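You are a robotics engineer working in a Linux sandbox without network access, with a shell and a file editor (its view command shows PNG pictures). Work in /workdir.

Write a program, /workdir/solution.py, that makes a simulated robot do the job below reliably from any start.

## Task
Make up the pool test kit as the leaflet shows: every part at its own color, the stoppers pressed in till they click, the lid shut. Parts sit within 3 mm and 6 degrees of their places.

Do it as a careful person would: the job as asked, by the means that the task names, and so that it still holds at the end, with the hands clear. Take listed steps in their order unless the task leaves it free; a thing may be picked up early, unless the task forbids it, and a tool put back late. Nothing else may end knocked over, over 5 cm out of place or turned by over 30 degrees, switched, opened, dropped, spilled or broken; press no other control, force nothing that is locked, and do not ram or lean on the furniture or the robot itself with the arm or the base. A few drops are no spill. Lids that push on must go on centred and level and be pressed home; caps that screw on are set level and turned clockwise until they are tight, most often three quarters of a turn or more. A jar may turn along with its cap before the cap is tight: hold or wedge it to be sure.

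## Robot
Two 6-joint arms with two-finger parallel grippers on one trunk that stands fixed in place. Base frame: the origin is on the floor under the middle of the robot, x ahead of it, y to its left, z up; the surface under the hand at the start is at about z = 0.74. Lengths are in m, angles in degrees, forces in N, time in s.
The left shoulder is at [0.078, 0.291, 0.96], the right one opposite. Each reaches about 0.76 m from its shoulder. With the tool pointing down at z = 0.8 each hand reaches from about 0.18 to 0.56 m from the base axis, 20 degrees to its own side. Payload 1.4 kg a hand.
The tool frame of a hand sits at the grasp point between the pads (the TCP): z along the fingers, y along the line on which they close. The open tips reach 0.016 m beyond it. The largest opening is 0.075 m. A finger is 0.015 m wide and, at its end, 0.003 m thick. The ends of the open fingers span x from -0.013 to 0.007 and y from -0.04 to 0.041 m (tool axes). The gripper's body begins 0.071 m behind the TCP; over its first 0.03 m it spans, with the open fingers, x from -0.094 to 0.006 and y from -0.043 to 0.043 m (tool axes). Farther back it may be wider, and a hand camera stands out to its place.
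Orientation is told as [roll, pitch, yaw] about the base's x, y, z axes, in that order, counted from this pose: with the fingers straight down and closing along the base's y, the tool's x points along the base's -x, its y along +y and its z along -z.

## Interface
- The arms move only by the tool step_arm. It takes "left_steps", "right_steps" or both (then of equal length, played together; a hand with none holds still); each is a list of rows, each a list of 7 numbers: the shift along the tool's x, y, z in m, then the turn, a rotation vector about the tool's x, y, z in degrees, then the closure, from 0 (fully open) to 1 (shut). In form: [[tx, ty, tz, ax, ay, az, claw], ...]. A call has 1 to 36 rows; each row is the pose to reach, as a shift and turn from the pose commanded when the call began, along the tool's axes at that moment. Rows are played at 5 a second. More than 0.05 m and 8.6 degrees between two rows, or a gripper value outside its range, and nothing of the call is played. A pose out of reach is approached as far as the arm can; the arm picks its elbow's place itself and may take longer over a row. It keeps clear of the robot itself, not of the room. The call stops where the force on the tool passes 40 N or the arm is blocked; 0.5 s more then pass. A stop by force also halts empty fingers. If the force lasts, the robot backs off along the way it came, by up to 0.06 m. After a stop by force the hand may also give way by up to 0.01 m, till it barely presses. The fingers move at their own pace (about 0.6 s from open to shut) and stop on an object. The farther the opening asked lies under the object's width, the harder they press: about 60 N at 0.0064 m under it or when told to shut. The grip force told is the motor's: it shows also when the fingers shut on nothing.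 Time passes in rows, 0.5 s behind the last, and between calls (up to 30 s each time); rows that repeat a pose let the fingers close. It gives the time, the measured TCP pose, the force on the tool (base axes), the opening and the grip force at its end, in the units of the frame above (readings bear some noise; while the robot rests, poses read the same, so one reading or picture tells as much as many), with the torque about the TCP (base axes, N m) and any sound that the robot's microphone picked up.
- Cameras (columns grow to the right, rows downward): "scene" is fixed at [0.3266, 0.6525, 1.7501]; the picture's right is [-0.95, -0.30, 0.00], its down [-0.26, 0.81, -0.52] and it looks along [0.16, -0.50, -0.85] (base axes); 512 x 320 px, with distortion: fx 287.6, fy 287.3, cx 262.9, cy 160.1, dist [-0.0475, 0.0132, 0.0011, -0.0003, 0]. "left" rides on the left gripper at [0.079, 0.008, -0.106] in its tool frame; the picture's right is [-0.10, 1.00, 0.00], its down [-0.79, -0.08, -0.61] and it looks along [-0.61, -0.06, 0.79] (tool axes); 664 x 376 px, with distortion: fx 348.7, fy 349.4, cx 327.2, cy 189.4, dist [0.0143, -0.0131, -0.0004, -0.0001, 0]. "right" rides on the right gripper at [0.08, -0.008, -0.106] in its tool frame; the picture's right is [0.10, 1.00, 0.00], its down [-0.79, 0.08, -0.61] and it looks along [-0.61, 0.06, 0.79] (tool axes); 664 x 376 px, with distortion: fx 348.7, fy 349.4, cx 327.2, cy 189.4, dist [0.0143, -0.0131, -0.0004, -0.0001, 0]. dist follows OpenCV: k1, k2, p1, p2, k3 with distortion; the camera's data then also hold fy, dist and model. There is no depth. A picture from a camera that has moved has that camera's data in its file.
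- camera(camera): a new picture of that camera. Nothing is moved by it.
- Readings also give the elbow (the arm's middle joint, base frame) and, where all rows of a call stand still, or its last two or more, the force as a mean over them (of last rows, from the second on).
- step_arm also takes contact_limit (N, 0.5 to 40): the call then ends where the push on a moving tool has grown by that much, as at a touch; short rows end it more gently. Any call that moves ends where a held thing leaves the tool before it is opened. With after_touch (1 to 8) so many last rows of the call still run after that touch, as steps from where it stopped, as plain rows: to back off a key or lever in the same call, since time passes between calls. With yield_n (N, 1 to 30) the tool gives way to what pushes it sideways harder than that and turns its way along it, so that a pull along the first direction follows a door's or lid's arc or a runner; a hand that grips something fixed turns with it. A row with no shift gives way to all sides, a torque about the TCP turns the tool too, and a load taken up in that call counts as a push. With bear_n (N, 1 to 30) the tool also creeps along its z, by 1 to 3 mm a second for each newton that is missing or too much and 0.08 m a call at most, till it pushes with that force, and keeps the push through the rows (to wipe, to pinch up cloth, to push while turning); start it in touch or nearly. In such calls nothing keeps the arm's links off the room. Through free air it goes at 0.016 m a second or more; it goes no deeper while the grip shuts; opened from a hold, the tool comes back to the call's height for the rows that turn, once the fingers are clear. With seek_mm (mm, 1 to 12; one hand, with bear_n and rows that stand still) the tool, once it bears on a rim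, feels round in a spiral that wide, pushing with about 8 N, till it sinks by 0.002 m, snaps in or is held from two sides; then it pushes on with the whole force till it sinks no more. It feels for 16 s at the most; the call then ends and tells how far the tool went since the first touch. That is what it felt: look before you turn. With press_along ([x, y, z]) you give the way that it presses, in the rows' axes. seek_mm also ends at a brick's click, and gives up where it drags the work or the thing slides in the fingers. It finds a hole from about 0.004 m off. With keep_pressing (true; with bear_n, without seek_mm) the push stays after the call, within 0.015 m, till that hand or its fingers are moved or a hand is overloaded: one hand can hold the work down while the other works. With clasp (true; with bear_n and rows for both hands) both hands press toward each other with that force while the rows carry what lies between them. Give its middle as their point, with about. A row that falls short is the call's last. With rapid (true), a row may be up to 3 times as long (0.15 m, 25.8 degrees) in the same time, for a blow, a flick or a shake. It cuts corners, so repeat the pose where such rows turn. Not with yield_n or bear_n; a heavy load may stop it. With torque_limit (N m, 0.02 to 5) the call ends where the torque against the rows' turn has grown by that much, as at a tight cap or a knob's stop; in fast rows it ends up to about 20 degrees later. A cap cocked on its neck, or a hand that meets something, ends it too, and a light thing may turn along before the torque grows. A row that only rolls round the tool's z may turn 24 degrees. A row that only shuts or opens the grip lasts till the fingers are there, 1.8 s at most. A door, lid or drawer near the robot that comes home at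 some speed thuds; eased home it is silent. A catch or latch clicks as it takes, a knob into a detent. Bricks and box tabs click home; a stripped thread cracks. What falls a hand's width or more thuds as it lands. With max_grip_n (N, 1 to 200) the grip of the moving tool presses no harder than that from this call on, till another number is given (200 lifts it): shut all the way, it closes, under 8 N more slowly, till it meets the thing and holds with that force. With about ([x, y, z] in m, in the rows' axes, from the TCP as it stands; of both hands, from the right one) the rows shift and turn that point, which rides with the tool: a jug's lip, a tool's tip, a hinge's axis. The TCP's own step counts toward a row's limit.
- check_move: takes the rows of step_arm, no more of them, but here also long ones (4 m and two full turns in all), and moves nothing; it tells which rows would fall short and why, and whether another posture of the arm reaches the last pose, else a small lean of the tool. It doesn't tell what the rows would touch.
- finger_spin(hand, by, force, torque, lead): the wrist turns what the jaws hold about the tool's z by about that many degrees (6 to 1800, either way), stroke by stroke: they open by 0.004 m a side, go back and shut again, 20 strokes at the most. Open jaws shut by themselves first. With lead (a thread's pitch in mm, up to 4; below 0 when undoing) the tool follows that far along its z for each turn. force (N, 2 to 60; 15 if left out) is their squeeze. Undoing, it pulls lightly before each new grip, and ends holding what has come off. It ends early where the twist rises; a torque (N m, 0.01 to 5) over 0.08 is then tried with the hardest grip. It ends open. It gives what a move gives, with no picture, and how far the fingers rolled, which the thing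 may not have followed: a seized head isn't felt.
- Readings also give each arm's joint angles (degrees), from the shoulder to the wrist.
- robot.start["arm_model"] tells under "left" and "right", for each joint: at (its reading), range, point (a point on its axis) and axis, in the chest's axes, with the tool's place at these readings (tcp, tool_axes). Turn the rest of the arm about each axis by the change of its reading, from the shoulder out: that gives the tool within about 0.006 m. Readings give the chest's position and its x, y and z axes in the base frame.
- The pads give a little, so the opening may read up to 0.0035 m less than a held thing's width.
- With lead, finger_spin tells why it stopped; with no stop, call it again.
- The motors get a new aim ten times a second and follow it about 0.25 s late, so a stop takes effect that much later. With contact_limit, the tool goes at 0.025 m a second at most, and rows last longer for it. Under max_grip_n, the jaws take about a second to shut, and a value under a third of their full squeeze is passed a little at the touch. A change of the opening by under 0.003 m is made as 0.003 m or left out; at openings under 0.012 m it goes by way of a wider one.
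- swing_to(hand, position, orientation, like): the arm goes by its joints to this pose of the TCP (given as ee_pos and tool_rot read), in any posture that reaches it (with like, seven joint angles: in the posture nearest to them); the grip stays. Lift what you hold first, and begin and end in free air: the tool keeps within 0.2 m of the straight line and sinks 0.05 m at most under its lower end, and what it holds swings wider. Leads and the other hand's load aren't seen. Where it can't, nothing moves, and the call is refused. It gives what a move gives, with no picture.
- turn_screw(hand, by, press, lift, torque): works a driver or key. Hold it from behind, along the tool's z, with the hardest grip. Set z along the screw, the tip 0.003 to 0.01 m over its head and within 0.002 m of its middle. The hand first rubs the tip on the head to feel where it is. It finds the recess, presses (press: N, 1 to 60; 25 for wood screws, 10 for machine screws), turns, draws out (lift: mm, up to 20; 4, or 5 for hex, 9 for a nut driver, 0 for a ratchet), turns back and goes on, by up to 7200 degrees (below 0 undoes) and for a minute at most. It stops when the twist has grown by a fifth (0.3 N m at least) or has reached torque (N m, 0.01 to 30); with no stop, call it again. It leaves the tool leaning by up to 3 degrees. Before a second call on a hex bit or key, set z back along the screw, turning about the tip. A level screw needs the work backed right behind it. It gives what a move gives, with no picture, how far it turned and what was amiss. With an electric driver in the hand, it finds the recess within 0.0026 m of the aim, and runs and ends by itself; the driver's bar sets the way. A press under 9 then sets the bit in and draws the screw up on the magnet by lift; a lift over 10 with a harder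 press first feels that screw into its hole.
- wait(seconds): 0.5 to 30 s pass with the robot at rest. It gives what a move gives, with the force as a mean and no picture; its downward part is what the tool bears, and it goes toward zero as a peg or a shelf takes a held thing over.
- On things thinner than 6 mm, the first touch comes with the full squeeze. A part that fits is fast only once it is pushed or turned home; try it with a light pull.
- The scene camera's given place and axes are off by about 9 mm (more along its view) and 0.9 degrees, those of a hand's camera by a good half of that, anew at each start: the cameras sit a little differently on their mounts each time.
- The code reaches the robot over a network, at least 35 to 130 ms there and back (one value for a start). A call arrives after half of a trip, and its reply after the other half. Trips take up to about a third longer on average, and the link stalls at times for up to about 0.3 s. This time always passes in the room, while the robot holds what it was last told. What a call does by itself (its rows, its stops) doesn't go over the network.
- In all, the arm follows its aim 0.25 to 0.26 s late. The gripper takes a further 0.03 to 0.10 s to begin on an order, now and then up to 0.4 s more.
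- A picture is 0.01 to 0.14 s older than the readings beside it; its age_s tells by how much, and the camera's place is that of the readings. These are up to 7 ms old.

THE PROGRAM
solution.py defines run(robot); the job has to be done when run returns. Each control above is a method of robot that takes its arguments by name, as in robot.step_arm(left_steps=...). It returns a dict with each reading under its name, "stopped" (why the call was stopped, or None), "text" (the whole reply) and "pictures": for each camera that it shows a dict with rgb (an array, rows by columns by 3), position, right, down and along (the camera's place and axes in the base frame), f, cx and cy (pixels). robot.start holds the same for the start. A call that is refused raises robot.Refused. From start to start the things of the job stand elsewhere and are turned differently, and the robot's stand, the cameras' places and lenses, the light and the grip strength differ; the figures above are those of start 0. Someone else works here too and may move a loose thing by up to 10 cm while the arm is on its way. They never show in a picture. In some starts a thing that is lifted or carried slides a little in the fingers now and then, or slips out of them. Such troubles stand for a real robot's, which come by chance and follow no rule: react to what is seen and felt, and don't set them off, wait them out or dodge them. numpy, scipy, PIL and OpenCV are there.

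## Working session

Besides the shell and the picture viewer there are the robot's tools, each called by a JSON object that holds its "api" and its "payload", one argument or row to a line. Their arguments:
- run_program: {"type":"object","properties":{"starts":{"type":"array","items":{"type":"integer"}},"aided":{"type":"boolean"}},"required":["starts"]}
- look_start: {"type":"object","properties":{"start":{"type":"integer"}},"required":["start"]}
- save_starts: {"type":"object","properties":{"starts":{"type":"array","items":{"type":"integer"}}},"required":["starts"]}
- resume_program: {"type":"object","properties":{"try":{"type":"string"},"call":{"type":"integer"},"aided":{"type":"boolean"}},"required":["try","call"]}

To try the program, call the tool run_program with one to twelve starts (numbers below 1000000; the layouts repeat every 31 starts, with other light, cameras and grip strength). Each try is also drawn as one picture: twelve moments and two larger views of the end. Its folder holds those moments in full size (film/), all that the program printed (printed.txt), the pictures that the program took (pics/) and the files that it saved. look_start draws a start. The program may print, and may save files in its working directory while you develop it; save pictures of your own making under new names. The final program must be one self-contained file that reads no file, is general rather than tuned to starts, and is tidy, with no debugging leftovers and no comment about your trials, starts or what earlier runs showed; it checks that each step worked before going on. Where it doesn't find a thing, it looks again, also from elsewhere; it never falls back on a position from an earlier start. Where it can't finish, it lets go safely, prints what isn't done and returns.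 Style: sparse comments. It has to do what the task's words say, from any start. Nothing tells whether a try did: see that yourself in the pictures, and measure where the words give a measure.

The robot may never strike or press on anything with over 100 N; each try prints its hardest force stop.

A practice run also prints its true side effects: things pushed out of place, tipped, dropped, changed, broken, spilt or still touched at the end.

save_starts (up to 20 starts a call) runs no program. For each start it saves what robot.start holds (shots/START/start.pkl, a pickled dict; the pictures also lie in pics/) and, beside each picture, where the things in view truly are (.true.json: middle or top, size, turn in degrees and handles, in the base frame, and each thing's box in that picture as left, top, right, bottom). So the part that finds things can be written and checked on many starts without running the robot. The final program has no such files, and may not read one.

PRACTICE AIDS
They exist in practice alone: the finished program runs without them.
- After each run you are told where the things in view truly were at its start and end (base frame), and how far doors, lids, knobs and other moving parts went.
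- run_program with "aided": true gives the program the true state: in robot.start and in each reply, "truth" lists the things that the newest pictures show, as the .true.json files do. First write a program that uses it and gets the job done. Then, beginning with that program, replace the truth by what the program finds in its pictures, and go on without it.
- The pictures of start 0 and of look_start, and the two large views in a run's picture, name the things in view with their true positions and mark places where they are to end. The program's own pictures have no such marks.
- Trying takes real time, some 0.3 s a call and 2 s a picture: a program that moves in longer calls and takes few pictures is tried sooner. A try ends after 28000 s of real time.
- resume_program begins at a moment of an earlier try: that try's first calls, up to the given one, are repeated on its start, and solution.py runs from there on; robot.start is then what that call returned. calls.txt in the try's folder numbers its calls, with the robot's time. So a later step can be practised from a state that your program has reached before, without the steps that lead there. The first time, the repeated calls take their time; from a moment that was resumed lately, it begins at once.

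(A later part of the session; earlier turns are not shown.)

```bash
cd /workdir && cat src/k_job.py
```

```text
# ---------------------------------------------------------------- the job

# Where to dab a part down, in mm along and across the fingers' plane, until it finds its way in.
DABS = [(0, 0), (0, 0), (-1.7, 0), (1.7, 0), (0, 1.5), (0, -1.5),
        (-2.5, 1.7), (2.5, -1.7), (2.5, 1.7), (-2.5, -1.7), (-4, 0), (4, 0)]
MOST_FAILURES = 5
# A hand that leans more than this hardly sees the seat, and shoves the case along when it presses.
STEEP = rad(48)
BEHIND_LID = np.array([(x, y, 0.035) for x in np.linspace(0.15, 0.27, 5) for y in np.linspace(-0.16, 0.16, 9)])


def centred(part, grip, held):
    """The part's pose in the tool once the fingers have shut on it."""
    return step(six_of(unspun(part, held, inv(grip.tool)) @ grip.tool) * [1, 0, 1, 0, 1, 0]) @ inv(grip.tool)


def shifted(tool, shifts):
    return [shift(*offset) @ tool for offset in shifts]


def clicked(arm):
    return 'snap' in arm.sounds or 'click' in arm.sounds


class Job(Gauge):
    def __init__(self, robot):
        super().__init__(robot)
        self.grips = {part: grips_for(part, part.holds) for part in self.parts.values()}
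        self.part, self.width, self.lid_way = None, None, []

    # ---- finding

    def find_parts(self):
        self.survey(SURVEYED, self.pictures)
        search = self.searcher(self.pictures[:])
        things = [self.parts.get(name, self.rack) for name in SEARCH_ORDER]
        for thing in things:
            self.pin_down(thing, self.candidates(search, thing))
        for thing in things:
            if thing.lost:
                self.find_again(thing)

    def find_again(self, part):
        thing = self.rack if part in self.rack.members else part
        self.look_for(thing)
        for arm in self.arms:
            if thing.lost:
                self.look_behind_lid(arm, thing)
        if thing.lost:
            raise Stuck(f'the {thing.name} was not found')
        part.sought = True

    def look_behind_lid(self, arm, thing):
        """This hand looks at what the open lid hides, while the other holds it lowered."""
        points = apply(self.case, BEHIND_LID)
        with contextlib.suppress(Trouble):
            self.park(arm)
            self.lower_lid(self.other(arm), LID_ANGLES[:LOWERED_STEPS])
            pictures = self.survey(points, sharp=0.28, most=5)
            self.pin_down(thing, self.candidates(self.searcher(pictures, points.mean(0), 0.22), thing, True), pictures)
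        self.recover()

    def find_case_again(self):
        arm, self.watcher = self.carrier or self.arms[0], None
        self.back_off(arm)
        self.park(self.other(arm))
        plate = apply(self.case, PLATE * UP)
        joints, cameras = self.views(arm, plate, 0.28, 0.42, 2000)
        merit = unit(cameras[:, :3, 3] - plate)[:, 2] * unhidden(cameras[:, :3, 3], plate, self.screens())
        for goal in [arm.joints, *joints[np.argsort(-merit)[:30:5]]]:
            self.move(arm, goal)
            picture = self.look(arm)
            fit = find_case(picture) or self.find_filled_case(picture)
            if fit:
                self.set_case(fit.pose)
                return
        raise Stuck('the case was not found again')

    # ---- taking

    def back_off(self, arm):
        """Leaves by the way that the hand came."""
        way, arm.way_out = [tool for tool in arm.way_out if tool[2, 3] > arm.tool()[2, 3] + 0.004], []
        if way:
            arm.glide(way)

    def still_held(self):
        return self.carrier.gap > 0.0015 and -0.0055 < self.carrier.gap - self.width < 0.004

    def check_held(self):
        if not self.still_held():
            raise Trouble('the part is not in the fingers')

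    def fetch(self, part):
        if lean_of(part.pose) > 0.5:
            self.grips[part] = grips_for(part, part.holds, fallen=True)
        grips = self.grips[part]
        options = self.pick_reaches(part, grips)
        choice, _, _ = self.first_hop(part, grips, costs_of(options))
        arm, grip, reach = self.arms[choice // len(grips)], grips[choice % len(grips)], options[choice]
        debug(part.name, arm.name, 'tilt', np.degrees(np.arccos(-grip.tool[2, 2])), grip.width, 'lid', reach.lid_lowered, 'open', reach.opening)
        if reach.lid_lowered:
            self.park(arm)
            self.lower_lid(self.other(arm), LID_ANGLES[:LOWERED_STEPS])
        else:
            self.park(self.other(arm))
        arm.claw = 1 - reach.opening / WIDEST
        self.move(arm, arm.joints_for(shift(*reach.empty[-1]) @ reach.tool))
        tool = self.reach_for(arm, part, reach)
        self.held = centred(part, grip, inv(arm.tool()) @ tool @ inv(grip.tool))
        self.gripped = self.held, spread_at(FRESH, self.held)
        arm.set_gap(0, max_grip_n=part.squeeze)
        debug(' gap', arm.gap * 1e3, arm.force)
        self.carrier, self.width = arm, grip.width
        if not self.still_held():
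            self.carrier = None
            arm.shunned.append(tool)
            arm.set_gap(reach.opening)
            raise Trouble('the fingers missed it')
        self.rack.members.pop(part, None)
        body, part.sunk = part.spheres(), False
        arm.load, arm.weight = np.c_[apply(self.held, body[:, :3]), body[:, 3]], part.weight
        arm.way_out = shifted(tool, reach.laden)
        self.back_off(arm)

    def tool_for(self, part, seen, reach):
        """The planned grip on the part as it is seen, unless that calls for a new plan."""
        change = six_of(inv(part.pose) @ seen)
        if np.linalg.norm(change[:3]) > 0.014 or np.linalg.norm(change[3:]) > rad(12):
            self.note(part, seen)
            raise Trouble('it was not as it had been seen')
        return seen @ inv(part.pose) @ reach.tool

    def reach_for(self, arm, part, reach):
        """Brings the open fingers round the part by sight; gives the tool's pose for the grip."""
        screens = self.things(part, part.host) + wall_solids(self.case) + self.screens() + self.socket(part) * part.sunk
        sure, part.sought = part.sought or part.sunk, False
        seen, fit = self.sight(arm.look(), part, part.pose, screens)
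        if fit.share + part.faint < 0.45 or fit.hits < 10:
            if not sure:
                part.lost = True
                raise Trouble('it was not where it had been')
            seen = part.pose
        tool = self.tool_for(part, seen, reach)
        part.lost, arm.way_out = True, shifted(tool, reach.empty)
        arm.glide(arm.way_out[-2::-1])
        arm.settle(tool, 0.002)
        seen, fit = self.sight_any_way_up(arm.look(), part, seen, screens)
        if fit.share < 0.15 and fit.tried > 12 and not sure:
            raise Trouble('it was not between the fingers')
        if fit.share > 0.55 and fit.hits > 12:
            tool = self.tool_for(part, seen, reach)
            arm.settle(tool, 0.0025)
        if lean_of(seen) > 1 and part.half[1] < 0.008:
            arm.glide([shift(z=-0.004) @ tool], touching=True)
        return tool

    # ---- placing

    def let_go(self, part, reach):
        arm = self.carrier
        arm.ease()
        part.pose, part.lost = arm.tool() @ self.held, False
        self.carrier, arm.load, arm.weight = None, np.zeros((0, 4)), 0.0
        arm.way_out = shifted(arm.tool(), reach.empty)
        arm.set_gap(reach.opening)
        self.back_off(arm)

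    def approach(self, arm, reach):
        self.park(self.other(arm))
        way = shifted(reach.tool, reach.laden)
        self.move(arm, arm.joints_for(way[-1]))
        arm.way_out = way

    def deliver(self, part, watched):
        arm = self.carrier
        picture = arm.look()
        self.check_held()
        watched |= self.measure_held(picture, part)
        if self.lid_holder:
            tool = arm.tool()
            self.move(arm, tucked(arm, rad(25) * arm.side, 0.34, max(tool[2, 3], 0.92), lean_of(-tool)))
            self.raise_lid()
        grips = [Grip(inv(self.held), self.width), *self.grips[part]]
        entry = np.full(len(self.arms) * len(grips), np.inf)
        entry[self.arms.index(arm) * len(grips)] = 0
        _, reach, at_seat = self.first_hop(part, grips, entry)
        self.approach(arm, reach)
        if at_seat:
            self.insert(arm, part, reach, watched)
        else:
            self.set_down(arm, part, reach)

    def set_down(self, arm, part, reach):
        goal = reach.tool @ self.held
        arm.glide(arm.way_out[-2:0:-1] + [shift(z=0.012) @ reach.tool])
        self.measure_held(arm.look(), part)
        self.check_held()
        arm.glide([shift(z=z) @ goal @ inv(self.held) for z in (0.004, -0.007)], 0.005, touching=True)
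        debug(' set', arm.miss(goal @ inv(self.held)) * 1e3)
        self.let_go(part, reach)
        part.pose = shift(*(part.pose - goal)[:2, 3]) @ goal

    def aim_at(self, arm, part, goal):
        """The tool's pose, by sight, that brings the held part to `goal`, a pose in its seat."""
        picture = arm.look()
        self.check_held()
        self.measure_held(picture, part)
        if not self.sight_case(picture, part.solids(picture.tool @ self.held) + self.things(part)):
            self.find_case_again()
            raise Trouble('the case was not where it had been')
        if self.watcher:
            self.measure_from_side(part)
            self.measure_held(picture, part)
        tool = self.sight_seat(picture, part, picture.tool @ self.held) @ goal @ inv(self.held)
        debug(' rel', six_of(inv(tool @ self.held) @ picture.tool @ self.held) * 1e3)
        return tool

    def dab(self, arm, tool, rim):
        """Sets the part down lightly at and round its mouth; gives the tool's pose with which it went in, or None."""
        across = unit(tool[:3, 1] * [1, 1, 0])
        lag = np.zeros(3)
        for a, b in DABS:
            offset = (a * np.cross(UP, across) + b * across) * MM
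            aim = shift(*offset + lag) @ tool
            arm.play(arm.joints_for(np.array([shift(z=rim + z * MM) @ aim for z in (5, 5, 2, -2, -6, -10, -10)])), True)
            landed = -arm.miss(tool, self.held[:3, 3])
            debug(' dab', (a, b), (landed - rim * UP) * 1e3, arm.force)
            self.check_held()
            if landed[2] < rim - min(0.005, 0.55 * rim):
                return aim
            lag += 0.25 * (offset - landed) * [1, 1, 0]
        return None

    def press_till_click(self, arm, tool):
        """Pushes ever harder, but not on a stopper that rides on its rim, nor on one that gives way."""
        start = arm.tool()
        for depth in np.arange(0.02, 0.12, 0.008):
            riding = arm.force[2] > 11 and arm.miss(tool)[2] < -0.003
            if clicked(arm) or arm.force[2] > 28 or riding or np.linalg.norm(arm.miss(start)) > 0.008:
                break
            arm.send(in_steps([arm.aim, forward(arm.side, arm.joints_for(shift(z=-depth) @ tool))[0]], 0.008))
            debug(' press', depth, arm.miss(tool) * 1e3, arm.force, arm.sounds)

    def insert(self, arm, part, reach, watched):
        goal, rim = inv(self.seat_of(part)) @ reach.tool @ self.held, part.depth - reach.drop
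        arm.glide([tool for tool in arm.way_out[-2::-1] if tool[2, 3] > reach.tool[2, 3] + rim + 0.02]
                  + [shift(z=rim + 0.02) @ reach.tool])
        arm.sounds, steep = '', lean_of(-reach.tool) > STEEP
        tools = shifted(reach.tool, [(0, 0, 0), reach.laden[-1], reach.empty[-1]])
        _, across, ahead = reach.tool[:3, :3].T
        for attempt in range(2):
            if (watched or attempt) and not self.watcher:
                if steep:
                    self.post_watcher(arm, part, tools, [ahead * [1, 1, -1]])
                    self.aim_at(arm, part, goal)
                self.post_watcher(arm, part, tools, [across, -across])
            arm.glide([shift(z=rim + 0.006) @ self.aim_at(arm, part, goal)], 0.007)
            tool = self.dab(arm, self.aim_at(arm, part, goal), rim)
            if tool is not None:
                arm.glide([shift(z=-0.007 * (not reach.drop)) @ tool], 0.006, touching=True)
                debug(' down', arm.miss(tool) * 1e3, arm.force)
                if part.clicks and not steep:
                    self.watcher = None
                    self.park(self.other(arm))
                    self.press_till_click(arm, tool)
                if clicked(arm) or arm.miss(tool)[2] > (-0.002 if part.clicks else -0.007):
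                    break
            arm.ease()
            arm.glide([shift(z=reach.tool[2, 3] + rim + 0.02 - arm.tool()[2, 3]) @ arm.tool()])
        else:
            arm.shunned.append(reach.tool)
            self.find_case_again()
            raise Trouble('it did not go in')
        self.check_held()
        self.let_go(part, reach)
        part.pose, part.sunk = self.seat_of(part), True
        self.check_seated(arm, part)

    def check_seated(self, arm, part):
        for pressed in (False, True):
            if part.clicks and clicked(arm):
                break
            offset = None if part.clicks else self.seating(arm, part)
            if offset is None:
                self.find_case_again()
                offset = self.inspect(part)
            if offset is None:
                part.lost = True
                raise Trouble('it is not seen in its place')
            if part.askew(offset) or offset[2, 3] > 0.8 * part.depth + 0.002:
                part.pose = self.seat_of(part) @ offset
                raise Trouble('it sits askew')
            if pressed and part.clicks:
                part.pose = self.seat_of(part) @ offset
                raise Trouble('it did not click')
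            if pressed or offset[2, 3] < 0.004 and not part.clicks:
                break
            arm = self.press_home(part, offset[2, 3])
        part.placed = True

    def press_home(self, part, height):
        """Presses with the shut fingertips on the top of a part that stands this much too high."""
        top = (0, 0, part.height + FINGER_TIP - PAD[2])
        grips = grips_for(part, [(yaw, top, 0.0, 0) for yaw in ((0,) if part.round else (0, 90, 180, 270))])
        options = [(grip.cost + reach.cost, arm, reach) for arm in self.arms for grip, reach in zip(grips, reaches(
            arm, part, part.pose, grips, self.surroundings(arm, part), self.socket(part), part.depth, False))]
        cost, arm, reach = min(options, key=lambda option: option[0])
        if not np.isfinite(cost):
            raise Trouble('it cannot be pressed home')
        self.watcher = None
        self.park(self.other(arm))
        arm.claw = 1.0
        self.move(arm, arm.joints_for(shift(*reach.empty[-1]) @ reach.tool))
        tool = inv(self.case) @ reach.tool
        self.sight_case(arm.look(), self.things())
        tool = arm.case_seen[0] @ tool
        over = shift(z=height + 0.008) @ tool
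        arm.way_out, arm.sounds = shifted(over, reach.empty), ''
        arm.glide([arm.way_out[-2], over])
        arm.settle(over, 0.0015)
        arm.glide([shift(z=-0.015) @ tool], 0.006, touching=True)
        if part.clicks:
            self.press_till_click(arm, shift(z=0.002) @ tool)
        arm.ease()
        self.back_off(arm)
        return arm

    def recover(self):
        """Brings the hands clear after a step has failed, and notes what has become of the part."""
        arm, part = self.carrier, self.part
        if arm:
            arm.read(arm.robot.wait(seconds=1))
            if not self.still_held():
                part.pose = standing(*apply(arm.tool() @ self.held, part.height / 2 * UP)[:2])
                self.carrier, arm.load, arm.weight = None, np.zeros((0, 4)), 0.0
        for arm in self.arms:
            self.back_off(arm)
        if self.lid_holder and not self.carrier:
            self.park(self.other(self.lid_holder))
            self.raise_lid()

    def install(self, part):
        for arm in self.arms:
            arm.shunned = []
        self.part, failures, with_this_grip = part, 0, 0
        for _ in range(24):
            self.watcher = None
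            try:
                if with_this_grip == 2:
                    with_this_grip = 0
                    self.put_down(part)
                    part.lost = True
                elif self.carrier:
                    self.deliver(part, part.snug or failures > 1)
                elif part.lost:
                    self.find_again(part)
                else:
                    self.fetch(part)
            except Trouble as trouble:
                print(f'{part.name}: {trouble}.')
                failures += 1
                with contextlib.suppress(Trouble):
                    self.recover()
                with_this_grip += 1
            with_this_grip *= bool(self.carrier)
            if self.lid == 0:
                raise Stuck('the lid fell shut')
            if part.placed or failures > MOST_FAILURES:
                break
        if not part.placed:
            raise Stuck(f'the {part.name} could not be put in its place')

    def keep_upright(self, part):
        """Sets a part in anew if two looks agree that later work has made it lean."""
        for _ in range(2):
            offset = self.inspect(part)
            if offset is None or not part.askew(offset):
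                return
        print(f'{part.name}: it has come to lean.')
        part.pose, part.placed = self.seat_of(part) @ offset, False
        self.install(part)

    def put_down(self, part):
        """Stands or lays the held part on a free spot, or else lowers it onto one as it is."""
        arm, grips = self.carrier, [Grip(inv(self.held), self.width)]
        for lying in (False, True)[not part.stands:]:
            for frame in [frame for stance in part.stances(30)[lying] for frame in self.free_places(part, stance, 9)]:
                reach, = self.table_reaches(arm, part, frame, grips, self.surroundings(arm, part))
                if np.isfinite(reach.cost):
                    with contextlib.suppress(Trouble):
                        self.approach(arm, reach)
                        return self.set_down(arm, part, reach)
        body = arm.spheres()
        for frame in self.free_places(part, pose((arm.tool() @ self.held)[:3, :3], 0.02 * UP), 9):
            tool = shift(z=0.15) @ frame @ inv(self.held)
            low = shift(z=TABLE + 0.002 - (apply(tool, body[:, :3])[:, 2] - body[:, 3]).min()) @ tool
            if np.isfinite(strain(arm.joints_for(np.array([tool, low])))).all():
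                self.move(arm, arm.joints_for(tool))
                arm.glide([low], 0.01)
                return self.let_go(part, Reach(opening=self.width + 0.02, empty=[0.08 * UP]))

    def withdraw(self):
        """Lets go of whatever the hands still hold and takes them clear."""
        if self.carrier:
            with contextlib.suppress(Trouble):
                self.put_down(self.part)
        if self.lid_holder:
            with contextlib.suppress(Trouble):
                self.raise_lid()
        for action, arm in itertools.product((self.back_off, self.park), self.arms):
            with contextlib.suppress(Trouble):
                action(arm)

    # ---- the lid

    def lower_lid(self, arm, angles):
        """Pinches the tab and leads the lid through these angles, as far as the arm can."""
        path, _ = self.way_for_lid(arm, angles)
        if len(path) <= LOWERED_STEPS / 2:
            raise Trouble('the tab is out of reach')
        arm.claw = 0.0
        way = [path[0] @ shift(z=-back) for back in (0, 0.03, 0.07)]
        self.move(arm, arm.joints_for(way[-1]))
        arm.way_out = way
        arm.glide(way[-2::-1])
        arm.settle(path[0], 0.002)
        arm.set_gap(0, max_grip_n=8)
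        debug(' tab', arm.gap, len(path))
        if abs(arm.gap - TAB_WIDTH) > 0.006:
            arm.set_gap(WIDEST)
            self.back_off(arm)
            self.find_case_again()
            raise Trouble('the fingers missed the tab')
        self.lid_holder, self.lid_way, self.lid, arm.way_out = arm, path, angles[len(path) - 1], []
        arm.glide(path[1:-2] + in_steps(path[-3:], 0.0015), 0.012, touching=True)
        debug(' led', arm.gap, arm.miss(path[-1]) * 1e3, arm.force, extras(arm.reply))
        if np.linalg.norm(arm.miss(path[-1])) > 0.03 or abs(arm.gap - TAB_WIDTH) > 0.006:
            self.raise_lid()
            if self.lid == LID_OPEN:
                self.find_case_again()
            raise Trouble('the lid did not follow the hand')

    def release_lid(self, angle, way_out):
        arm, self.lid_holder, self.lid = self.lid_holder, None, angle
        arm.ease()
        arm.set_gap(0.066)
        debug(' released', arm.sounds)
        with contextlib.suppress(Trouble):
            arm.glide([shift(*way_out) @ arm.tool()], 0.01)
        self.park(arm)

    def raise_lid(self):
        arm = self.lid_holder
        nearest = np.argmin([np.linalg.norm(arm.miss(tool)) for tool in self.lid_way])
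        arm.glide(self.lid_way[nearest::-1], 0.012, touching=True)
        debug(' raised', arm.gap, arm.miss(self.lid_way[0]) * 1e3, arm.force, extras(arm.reply))
        slipped = abs(arm.gap - TAB_WIDTH) > 0.006
        self.release_lid(LID_OPEN, -0.03 * arm.tool()[:3, 2])
        if slipped and not self.tab_shows(LID_OPEN):
            self.lid = 0.0

    def shut_lid(self):
        for _ in range(4):
            ways = [(*self.way_for_lid(arm, LID_ANGLES), arm) for arm in self.arms]
            _, _, arm = min(ways, key=lambda way: way[1] - len(way[0]))
            try:
                self.park(self.other(arm))
                arm.sounds = ''
                self.lower_lid(arm, LID_ANGLES)
                self.release_lid(0.0, 0.06 * UP)
            except Trouble as trouble:
                print(f'lid: {trouble}.')
                self.recover()
            if self.lid == 0 and (self.tab_shows(0.0) or not self.tab_shows(LID_OPEN) and self.tab_shows(0.0)):
                return
            self.lid = LID_OPEN
        raise Stuck('the lid is not seen shut')
```

```bash
cd /workdir; cat tools/replay.py; cat build.sh final.sh dev/short.py
```

```text
import sys,pickle,types,importlib
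sys.path.insert(0,'/workdir');sys.path.insert(0,'/workdir/tools')
import solution as S
from solution import *
from mont import mont
def load(run):
    L=pickle.load(open(f'/workdir/runs/{run}/log.pkl','rb'))
    robot=types.SimpleNamespace(start=L['start'])
    b=Bench(robot)
    if L.get('errors'):
        for a,e in zip(b.arms,L['errors']): a.base,a.sag,a.zeros,a.lens=e[:4]
    b.case=L.get('case')
    for e in L['log']:
        a=b.arms[e['h']=='right'];a.read(e['r']);d=dict(e['pic']);d['rgb']=cv2.imdecode(d['rgb'],1)
        p=Picture(d,a);p.n=e['n'];b.pictures.append(p)
    if b.case is not None: b.balance_colours()
    return b,L
def bgr(p): return np.ascontiguousarray(np.clip(p.rgb[...,::-1],0,255).astype(np.uint8))
def job(run,n=None):
    """Job as at the last mark <= n, and the run's pictures by call number."""
    L=pickle.load(open(f'/workdir/runs/{run}/log.pkl','rb'))
    j=Job(types.SimpleNamespace(start=L['start']));ms=sorted(L['marks'])
    restore(j,pickle.loads(L['marks'][max([m for m in ms if m<=(n or 0)] or ms[:1])]));pics={}
    for e in L['log']:
        a=j.arms[e['h']=='right'];a.read(e['r']);d=dict(e['pic']);d['rgb']=cv2.imdecode(d['rgb'],1)
        pics[e['n']]=Picture(d,a);pics[e['n']].truth=e.get('truth')
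    return j,pics,L
#!/bin/bash
cd /workdir; cat src/*.py ${1:+dev/util.py} $@ > solution.py; python3 -c "import solution" 
#!/bin/bash
cd /workdir; cat src/*.py | grep -vE '^ *(debug|draw)\(|# dev$' | python3 -c "import sys;sys.stdout.write(sys.stdin.read().rstrip()+'\n')" > ${1:-solution.py}; python3 tools/lint.py ${1:-solution.py}
SKIP=('yellow','black','orange','red','blue','green','pink')
```

```bash
cd /workdir && cat src/i_job.py
```

```text
# ---------------------------------------------------------------- finding the parts

SEARCH_ORDER = ('yellow', 'orange', 'red', 'purple', 'blue', 'green', 'pink', 'black', 'brown', 'rack', 'block',
                'tube', 'white', 'teal stopper', 'yellow stopper', 'red stopper')
SURE, LIKELY = 0.68, 0.5


class Scene(Bench):
    """Where the parts are."""

    def __init__(self, robot):
        super().__init__(robot)
        self.parts = make_parts()
        self.rack = Rack(self.parts)

    def things(self, *without):
        return [piece for part in (*self.parts.values(), self.rack)
                if part.pose is not None and not part.lost and part not in without for piece in part.solids(part.pose)]

    def base_of(self, part):
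        return part.host.pose if part.host else self.case

    def seat_of(self, part):
        return self.base_of(part) @ part.seat

    def set_case(self, frame):
        frame = standing(*frame[:2, 3], yaw_of(frame))
        for part in self.parts.values():
            if part.sunk:
                part.pose = frame @ inv(self.case) @ part.pose
        self.case = frame

    def note(self, thing, frame):
        thing.pose, thing.lost = frame, False
        if thing is self.rack:
            for part, place in self.rack.members.items():
                self.note(part, frame @ place)
        if frame[1, 3] > self.case[1, 3] - 0.12:
            self.free_depth = max(self.free_depth, apply(inv(self.case), frame[:3, 3])[0] + 0.055)

    def searcher(self, pictures, middle=None, radius=1.0):
        low, high = np.array([0.12, -0.66]), np.array([0.88, 0.66])
        if middle is not None:
            low, high = np.maximum(low, middle[:2] - radius), np.minimum(high, middle[:2] + radius)
        return Search(pictures, low, high, self.screens() + [case_box(self.case)])

    def opaque(self, *without):
        return self.screens() + [case_box(self.case)] + self.things(self.parts['block'], self.parts['tube'], *without)

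    def candidates(self, search, thing, lying=False):
        own = [thing, *self.rack.members] if thing is self.rack else [thing]
        taken, search.screens = self.things(*own) + [case_box(self.case)], self.opaque(*own)
        found = search.find(thing, taken)
        if lying and thing is not self.rack:
            found += [(share - 0.05, frame) for share, frame in search.find(thing, taken, True)]
        found = [(share + thing.faint - 0.1 * (clearance(frame[None, :3, 3], 0.01, [self.leaflet_space()]) < 0), frame)
                 for share, frame in found]
        return sorted(found, key=lambda result: -result[0])

    def look_around(self, middle, radius, most):
        grid = np.linspace(-radius, radius, 7)
        points = np.array([(middle[0] + x, middle[1] + y, TABLE + 0.035) for x in grid for y in grid])
        return self.survey(points[clearance(points[:, None], 0.0, [case_box(self.case)]) > 0], sharp=0.28, most=most)

    def pin_down(self, thing, found, earlier=()):
        """Takes the best candidate if it is beyond doubt, or else the one that a closer look bears out.

        With the earlier pictures of a thing that has been lost, it may also be lying.
        """
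        debug(' candidates', thing.name, [f'{s:.2f} {f[0,3]:.3f},{f[1,3]:.3f} {lean_of(f):.0f}' for s, f in found[:3]])
        if not found:
            return
        most, best = found[0]
        rivals = [frame for share, frame in found[1:] if share >= most - 0.12]
        if most > SURE and np.all([np.linalg.norm((rival - best)[:3, 2:], axis=0) < (0.5, 0.03) for rival in rivals]):
            self.note(thing, best)
            return
        closer = []
        for share, frame in found[:3]:
            if share > max(0.25, most - 0.25) and not any(share > SURE for share, _ in closer):
                middle = apply(frame, thing.height / 2 * UP)
                pictures = self.look_around(middle, 0.02, 3)
                if pictures:
                    search = self.searcher([*pictures, *earlier], middle, 0.11)
                    closer += self.candidates(search, thing, bool(earlier))[:1]
        debug(' closer', [f'{s:.2f} {f[0,3]:.3f},{f[1,3]:.3f} {lean_of(f):.0f}' for s, f in closer])
        share, frame = max(closer + found[:1], key=lambda result: result[0])
        if share > LIKELY:
            self.note(thing, frame)

    def look_for(self, thing):
        """Looks near where the thing was last, then ever farther."""
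        thing.lost, thing.sunk, pictures = True, False, []
        for radius in (1.0, 1.0) if thing.pose is None else (0.12, 0.25, 1.0):
            if radius < 1:
                middle = apply(thing.pose, thing.height / 2 * UP)
                pictures += self.look_around(middle, radius, 6)
                search = self.searcher(pictures, middle, radius + 0.1)
            else:
                pictures += self.survey(SURVEYED)
                search = self.searcher(pictures)
            self.pin_down(thing, self.candidates(search, thing, True), pictures)
            if not thing.lost:
                return

    def mark_work_area(self):
        """Notes the stretch of the table, in the case's frame, that the kit takes up at first."""
        points = [apply(inv(self.case) @ part.pose, part.spheres()[:, :3])[:, :2] for part in self.parts.values()]
        points = np.concatenate([*points, [CASE_HALF, -CASE_HALF]])
        self.work_area = np.array([points.min(0) - 0.015, points.max(0) + 0.015])

    def free_places(self, part, stance, count):
        """Clear and handy poses in the work area for the part: between the arms, near it, then well spread."""
        cells = np.array([(x, y, TABLE) for x in np.arange(0.2, 0.6, 0.02) for y in np.arange(-0.5, 0.5, 0.02)])
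        reach = np.min([np.linalg.norm((cells - shoulder(arm.side))[:, :2], axis=1) for arm in self.arms], 0)
        body = part.spheres()
        points = cells[:, None] + apply(stance, body[:, :3])
        flat = apply(inv(self.case), points)[..., :2]
        usable = ((flat > self.work_area[0]) & (flat < self.work_area[1])).all((1, 2)) & (reach > 0.2) & (reach < 0.46)
        shadow = solid(self.case, (*-CASE_HALF, 0), (0.5, CASE_HALF[1], RIM))
        room = clearance(points[usable], body[:, 3] + 0.01, self.things(part) + [shadow]) + 0.01
        cells = cells[usable][room > max(0.7 * room.max(initial=0), 0.012)]
        if not len(cells):
            return []
        spots = [cells[np.argmin(np.linalg.norm(cells[:, :2] - near, axis=1))] for near in ((0.3, 0), part.pose[:2, 3])]
        while len(spots) < min(count, len(cells)):
            spots.append(cells[np.argmax(np.min([np.linalg.norm(cells - spot, axis=1) for spot in spots], 0))])
        return [shift(*spot) @ stance for spot in spots]


# ---------------------------------------------------------------- planning

EASY, RELAY_COST, LID_COST = 6.0, 4.0, 5.0
LID_ANGLES = rad(np.r_[110:-1:-5, -2])
LOWERED_STEPS = 18


class Planner(Scene):
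    def surroundings(self, arm, part, lid=LID_OPEN, other_joints=None):
        other = self.other(arm)
        return (self.things(part, part.host, self.rack) + [CROSSBAR, self.leaflet_space()]
                + lid_solids(self.case, lid) + arm_solids(other, home(other) if other_joints is None else other_joints))

    def socket(self, part):
        return case_solids(self.case) + (part.host.solids(part.host.pose) if part.host else [])

    def table_reaches(self, arm, part, frame, grips, solids, skew=(0, 0, 0)):
        rack = self.rack.solids(self.rack.pose)
        if part.sunk:
            return reaches(arm, part, frame, grips, solids + rack, self.socket(part), part.depth)
        solids = solids + self.socket(part)
        if part in self.rack.members:
            return reaches(arm, part, frame, grips, solids, rack, self.rack.height)
        return reaches(arm, part, frame, grips, solids + rack, skew=skew)

    def pick_reaches(self, part, grips):
        """Each arm's Reach for each grip; where the open lid is in the way, the other arm holds it lowered."""
        def with_solids(arm, solids):
            found = self.table_reaches(arm, part, part.pose, grips, solids)
            for skew in part.skews if costs_of(found).min() > 2 and lean_of(part.pose) < 0.3 and not part.sunk else ():
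                found = better_of(found, self.table_reaches(arm, part, part.pose, grips, solids, skew),
                                  2 + abs(skew[0]) / 4 + abs(skew[2]) / 12)
            return found

        found = [with_solids(arm, self.surroundings(arm, part)) for arm in self.arms]
        if min((costs_of(mine) + costs_of(grips)).min() for mine in found) > LID_COST:
            for k, arm in enumerate(self.arms):
                other = self.other(arm)
                path, _ = self.way_for_lid(other, LID_ANGLES[:LOWERED_STEPS])
                if len(path) > LOWERED_STEPS / 2:
                    solids = self.surroundings(arm, part, LID_ANGLES[len(path) - 1], other.joints_for(path[-1]))
                    found[k] = better_of(found[k], with_solids(arm, solids), LID_COST, lid_lowered=True)
        return found[0] + found[1]

    def seat_reaches(self, arm, part, grips, wanted):
        solids = self.surroundings(arm, part) + self.rack.solids(self.rack.pose)
        found = np.array([Reach() for _ in grips])
        for drop, cost in part.drops:
            chosen = np.flatnonzero(wanted & (costs_of(found) > cost))
            if len(chosen):
                raised = reaches(arm, part, shift(z=drop) @ self.seat_of(part), [grips[k] for k in chosen], solids,
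                                 self.socket(part), part.depth - drop, False)
                found[chosen] = better_of(found[chosen], raised, cost, drop=drop)
        return found

    def way_for_lid(self, arm, angles):
        other = self.other(arm)
        solids = self.things() + wall_solids(self.case) + arm_solids(other, home(other)) + [CROSSBAR, table_solid()]
        return lid_path(arm, self.case, angles, solids)

    def first_hop(self, part, grips, entry):
        """Chooses among all arms and grips, which cost `entry` to get, and where to bring the part with it.

        Where no grip suits the seat, the part is first stood on the table and gripped anew.
        Gives the choice's index, the Reach for letting go, and whether that is at the seat.
        """
        def at_seat(wanted):
            return [reach for arm, mine in zip(self.arms, wanted.reshape(2, -1))
                    for reach in self.seat_reaches(arm, part, grips, mine)]

        own, least = np.tile(costs_of(grips), 2), entry.min()
        stations = [at_seat(entry + own < least + EASY)]
        onward = costs_of(stations[0])[None]
        for lying in (False, True):
            if (entry + own + onward).min() > least + (30 if lying else EASY):
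                if not lying:
                    stations = [at_seat(np.isfinite(own))]
                for stance in part.stances(30)[lying] if lying or part.stands else ():
                    for frame in self.free_places(part, stance, 9 if part.round and not lying else 5):
                        stations.append([reach for arm in self.arms for reach in self.table_reaches(
                            arm, part, frame, grips, self.surroundings(arm, part))])
                costs = onward = np.array([costs_of(station) for station in stations])
                rest = np.r_[0, np.full(len(costs) - 1, np.inf)]
                for _ in range(4):
                    onward = costs + rest[:, None]
                    rest[1:] = RELAY_COST + (costs[1:] + own + onward.min(0)).min(1)
        totals = entry + own + onward
        station, choice = np.unravel_index(totals.argmin(), totals.shape)
        debug(' plan', totals.min(), 'entry', entry[choice], 'own', own[choice], 'station', station, len(stations))
        if not np.isfinite(totals.min()):
            part.lost = True
            raise Trouble('no grip brings it to its place')
        return choice, stations[station][choice], station == 0
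```

```bash
cd /workdir && for r in runs/06[2-7]_start* runs/05[0-9]_start*; do [ -f $r/printed.txt ] && grep -A12 -E "slide (left|right) tilt" $r/printed.txt | grep -E "slide (left|right) tilt|^.{0,14} gap" | paste - - | grep -E " 0.022 " | sed "s|^|$(basename $r) |" | cut -c1-170; done 2>/dev/null | head -70; cat tools/p1.py | head -40
```

```text
from replay import *
S.debug=lambda*a:None
LY=pickle.load(open('../v/layouts.pkl','rb'))
st=pickle.load(open('../shots/0/start.pkl','rb'))
def setup(s):
    case,T=LY[s];j=Job(types.SimpleNamespace(start=st));j.case=case
    for a in j.arms: a.joints=home(a)
    j.note(j.rack,T['red slide'])
    for n,p in j.parts.items():
        if n in T and p not in j.rack.members: j.note(p,T[n])
    for p in j.parts.values():
        if p.pose is None: p.pose=case;p.skip=True
    j.mark_work_area();return j
def simulate(j,p):
    o='';tot=0
    for hop in range(5):
        G=j.grips[p];opt=j.pick_reaches(p,G)
        try: k,put,seat=j.first_hop(p,G,costs_of(opt))
        except Trouble: return o+f'NONE({costs_of(opt).min():.1f})',99
        g=G[k%len(G)];c=opt[k].cost+g.cost+put.cost;tot+=c+4*(hop>0)
        o+=f"[{'lr'[k//len(G)]} {opt[k].cost:.1f}+{g.cost:.1f}+{put.cost:.1f} t{np.degrees(np.arctan2(g.tool[2,0]*-1,-g.tool[2,2])):.0f} w{g.width*1e3:.0f}{' LID'*opt[k].lid_lowered}{' SKEW'*bool(opt[k].opening>.07)}{f' drop{put.drop*1e3:.0f}'*(put.drop>.007)}]"
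        j.rack.members.pop(p,None)
        if seat: return o,tot
        p.pose=put.tool@inv(g.tool)
    return o,99
if __name__=='__main__':
  for s in map(int,sys.argv[1:] or LY):
    j=setup(s);t=time.time();o=f'{s}: '
    for n,p in j.parts.items():
        if not hasattr(p,'skip'):
            d,tot=simulate(j,p)
            if tot>5: o+=f'{n} {d}; '
        j.rack.members.pop(p,None);p.placed=True;j.note(p,j.seat_of(p))
    o+='lid '+str([110-5*(len(j.way_for_lid(a,LID_ANGLES)[0])-1) for a in j.arms])
    print(o,round(time.time()-t),'s',flush=True)
```

```bash
cd /workdir && grep -n "slide" -A1 runs/065_start73/printed.txt | head -20 | cut -c1-200; ls runs/065_start73; for r in runs/06[2-7]_start* runs/05[0-9]_start*; do [ -f $r/printed.txt ] && grep -A14 -E "slide (left|right) tilt" $r/printed.txt | grep -E "slide (left|right) tilt| gap " | paste - - | sed "s|^|$(basename $r) |" | cut -c1-200; done 2>/dev/null | head -5
```

```text
1:yellow slide: the right arm was stopped: stopped in row 16 (right hand): the held thing left the tool; the commanded pose is now the measured one.
2:Stopped: the yellow slide was not found. Not done: yellow slide, red slide, yellow stopper, red stopper, shutting the lid.
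calls.txt
d0092_see.jpg
d0095_see.jpg
d0100_held.jpg
d0104_case.jpg
d0104_held.jpg
d0107_case.jpg
d0107_held.jpg
d0114_case.jpg
d0114_doneleft.jpg
d0117_see.jpg
d0120_see.jpg
d0124_held.jpg
d0128_case.jpg
d0128_held.jpg
d0131_case.jpg
d0131_held.jpg
d0138_case.jpg
d0138_doneleft.jpg
d0141_see.jpg
d0144_see.jpg
d0149_held.jpg
d0153_case.jpg
d0153_held.jpg
d0156_case.jpg
d0156_held.jpg
d0163_case.jpg
d0163_doneleft.jpg
d0166_see.jpg
d0169_see.jpg
d0173_held.jpg
d0177_case.jpg
d0177_held.jpg
d0180_case.jpg
d0180_held.jpg
d0187_case.jpg
d0187_doneleft.jpg
d0191_see.jpg
d0194_see.jpg
d0199_held.jpg
d0203_case.jpg
d0203_held.jpg
d0206_case.jpg
d0206_held.jpg
d0213_case.jpg
d0213_doneright.jpg
d0216_see.jpg
d0219_see.jpg
d0223_held.jpg
d0227_case.jpg
d0227_held.jpg
d0230_case.jpg
d0230_held.jpg
d0237_case.jpg
d0237_doneright.jpg
d0241_see.jpg
d0244_see.jpg
d0249_held.jpg
d0253_case.jpg
d0253_held.jpg
d0256_case.jpg
d0256_held.jpg
d0263_case.jpg
d0263_doneleft.jpg
d0266_see.jpg
d0269_see.jpg
d0273_held.jpg
d0277_case.jpg
d0277_held.jpg
d0280_case.jpg
d0280_held.jpg
d0287_case.jpg
d0287_doneleft.jpg
d0290_see.jpg
d0293_see.jpg
d0297_held.jpg
d0301_case.jpg
d0301_held.jpg
d0304_case.jpg
d0304_held.jpg
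d0311_case.jpg
d0311_doneleft.jpg
d0314_see.jpg
d0317_see.jpg
d0321_held.jpg
d0325_case.jpg
d0325_held.jpg
d0328_case.jpg
d0328_held.jpg
d0335_case.jpg
d0335_doneleft.jpg
d0339_see.jpg
d0343_see.jpg
d0347_held.jpg
d0352_case.jpg
d0352_held.jpg
d0354_case.jpg
d0354_held.jpg
d0354_side.jpg
d0357_case.jpg
d0357_held.jpg
d0359_case.jpg
d0359_held.jpg
d0359_side.jpg
d0366_case.jpg
d0368_case.jpg
d0368_doneleft.jpg
d0368_doneright.jpg
d0372_see.jpg
d0375_see.jpg
d0379_held.jpg
d0383_case.jpg
d0383_held.jpg
d0386_case.jpg
d0386_held.jpg
d0393_case.jpg
d0393_doneright.jpg
d0396_see.jpg
d0399_see.jpg
d0403_held.jpg
d0408_case.jpg
d0408_held.jpg
d0410_case.jpg
d0410_held.jpg
d0410_host.jpg
d0410_side.jpg
d0413_case.jpg
d0413_held.jpg
d0415_case.jpg
d0415_held.jpg
d0415_host.jpg
d0415_side.jpg
d0428_see.jpg
d0431_see.jpg
d0435_held.jpg
d0439_case.jpg
d0439_held.jpg
d0442_case.jpg
d0442_held.jpg
d0451_case.jpg
d0451_doneright.jpg
d0460_see.jpg
d0463_see.jpg
d0467_held.jpg
debug.txt
film
film.png
log.pkl
pics
printed.txt
solution.py
```

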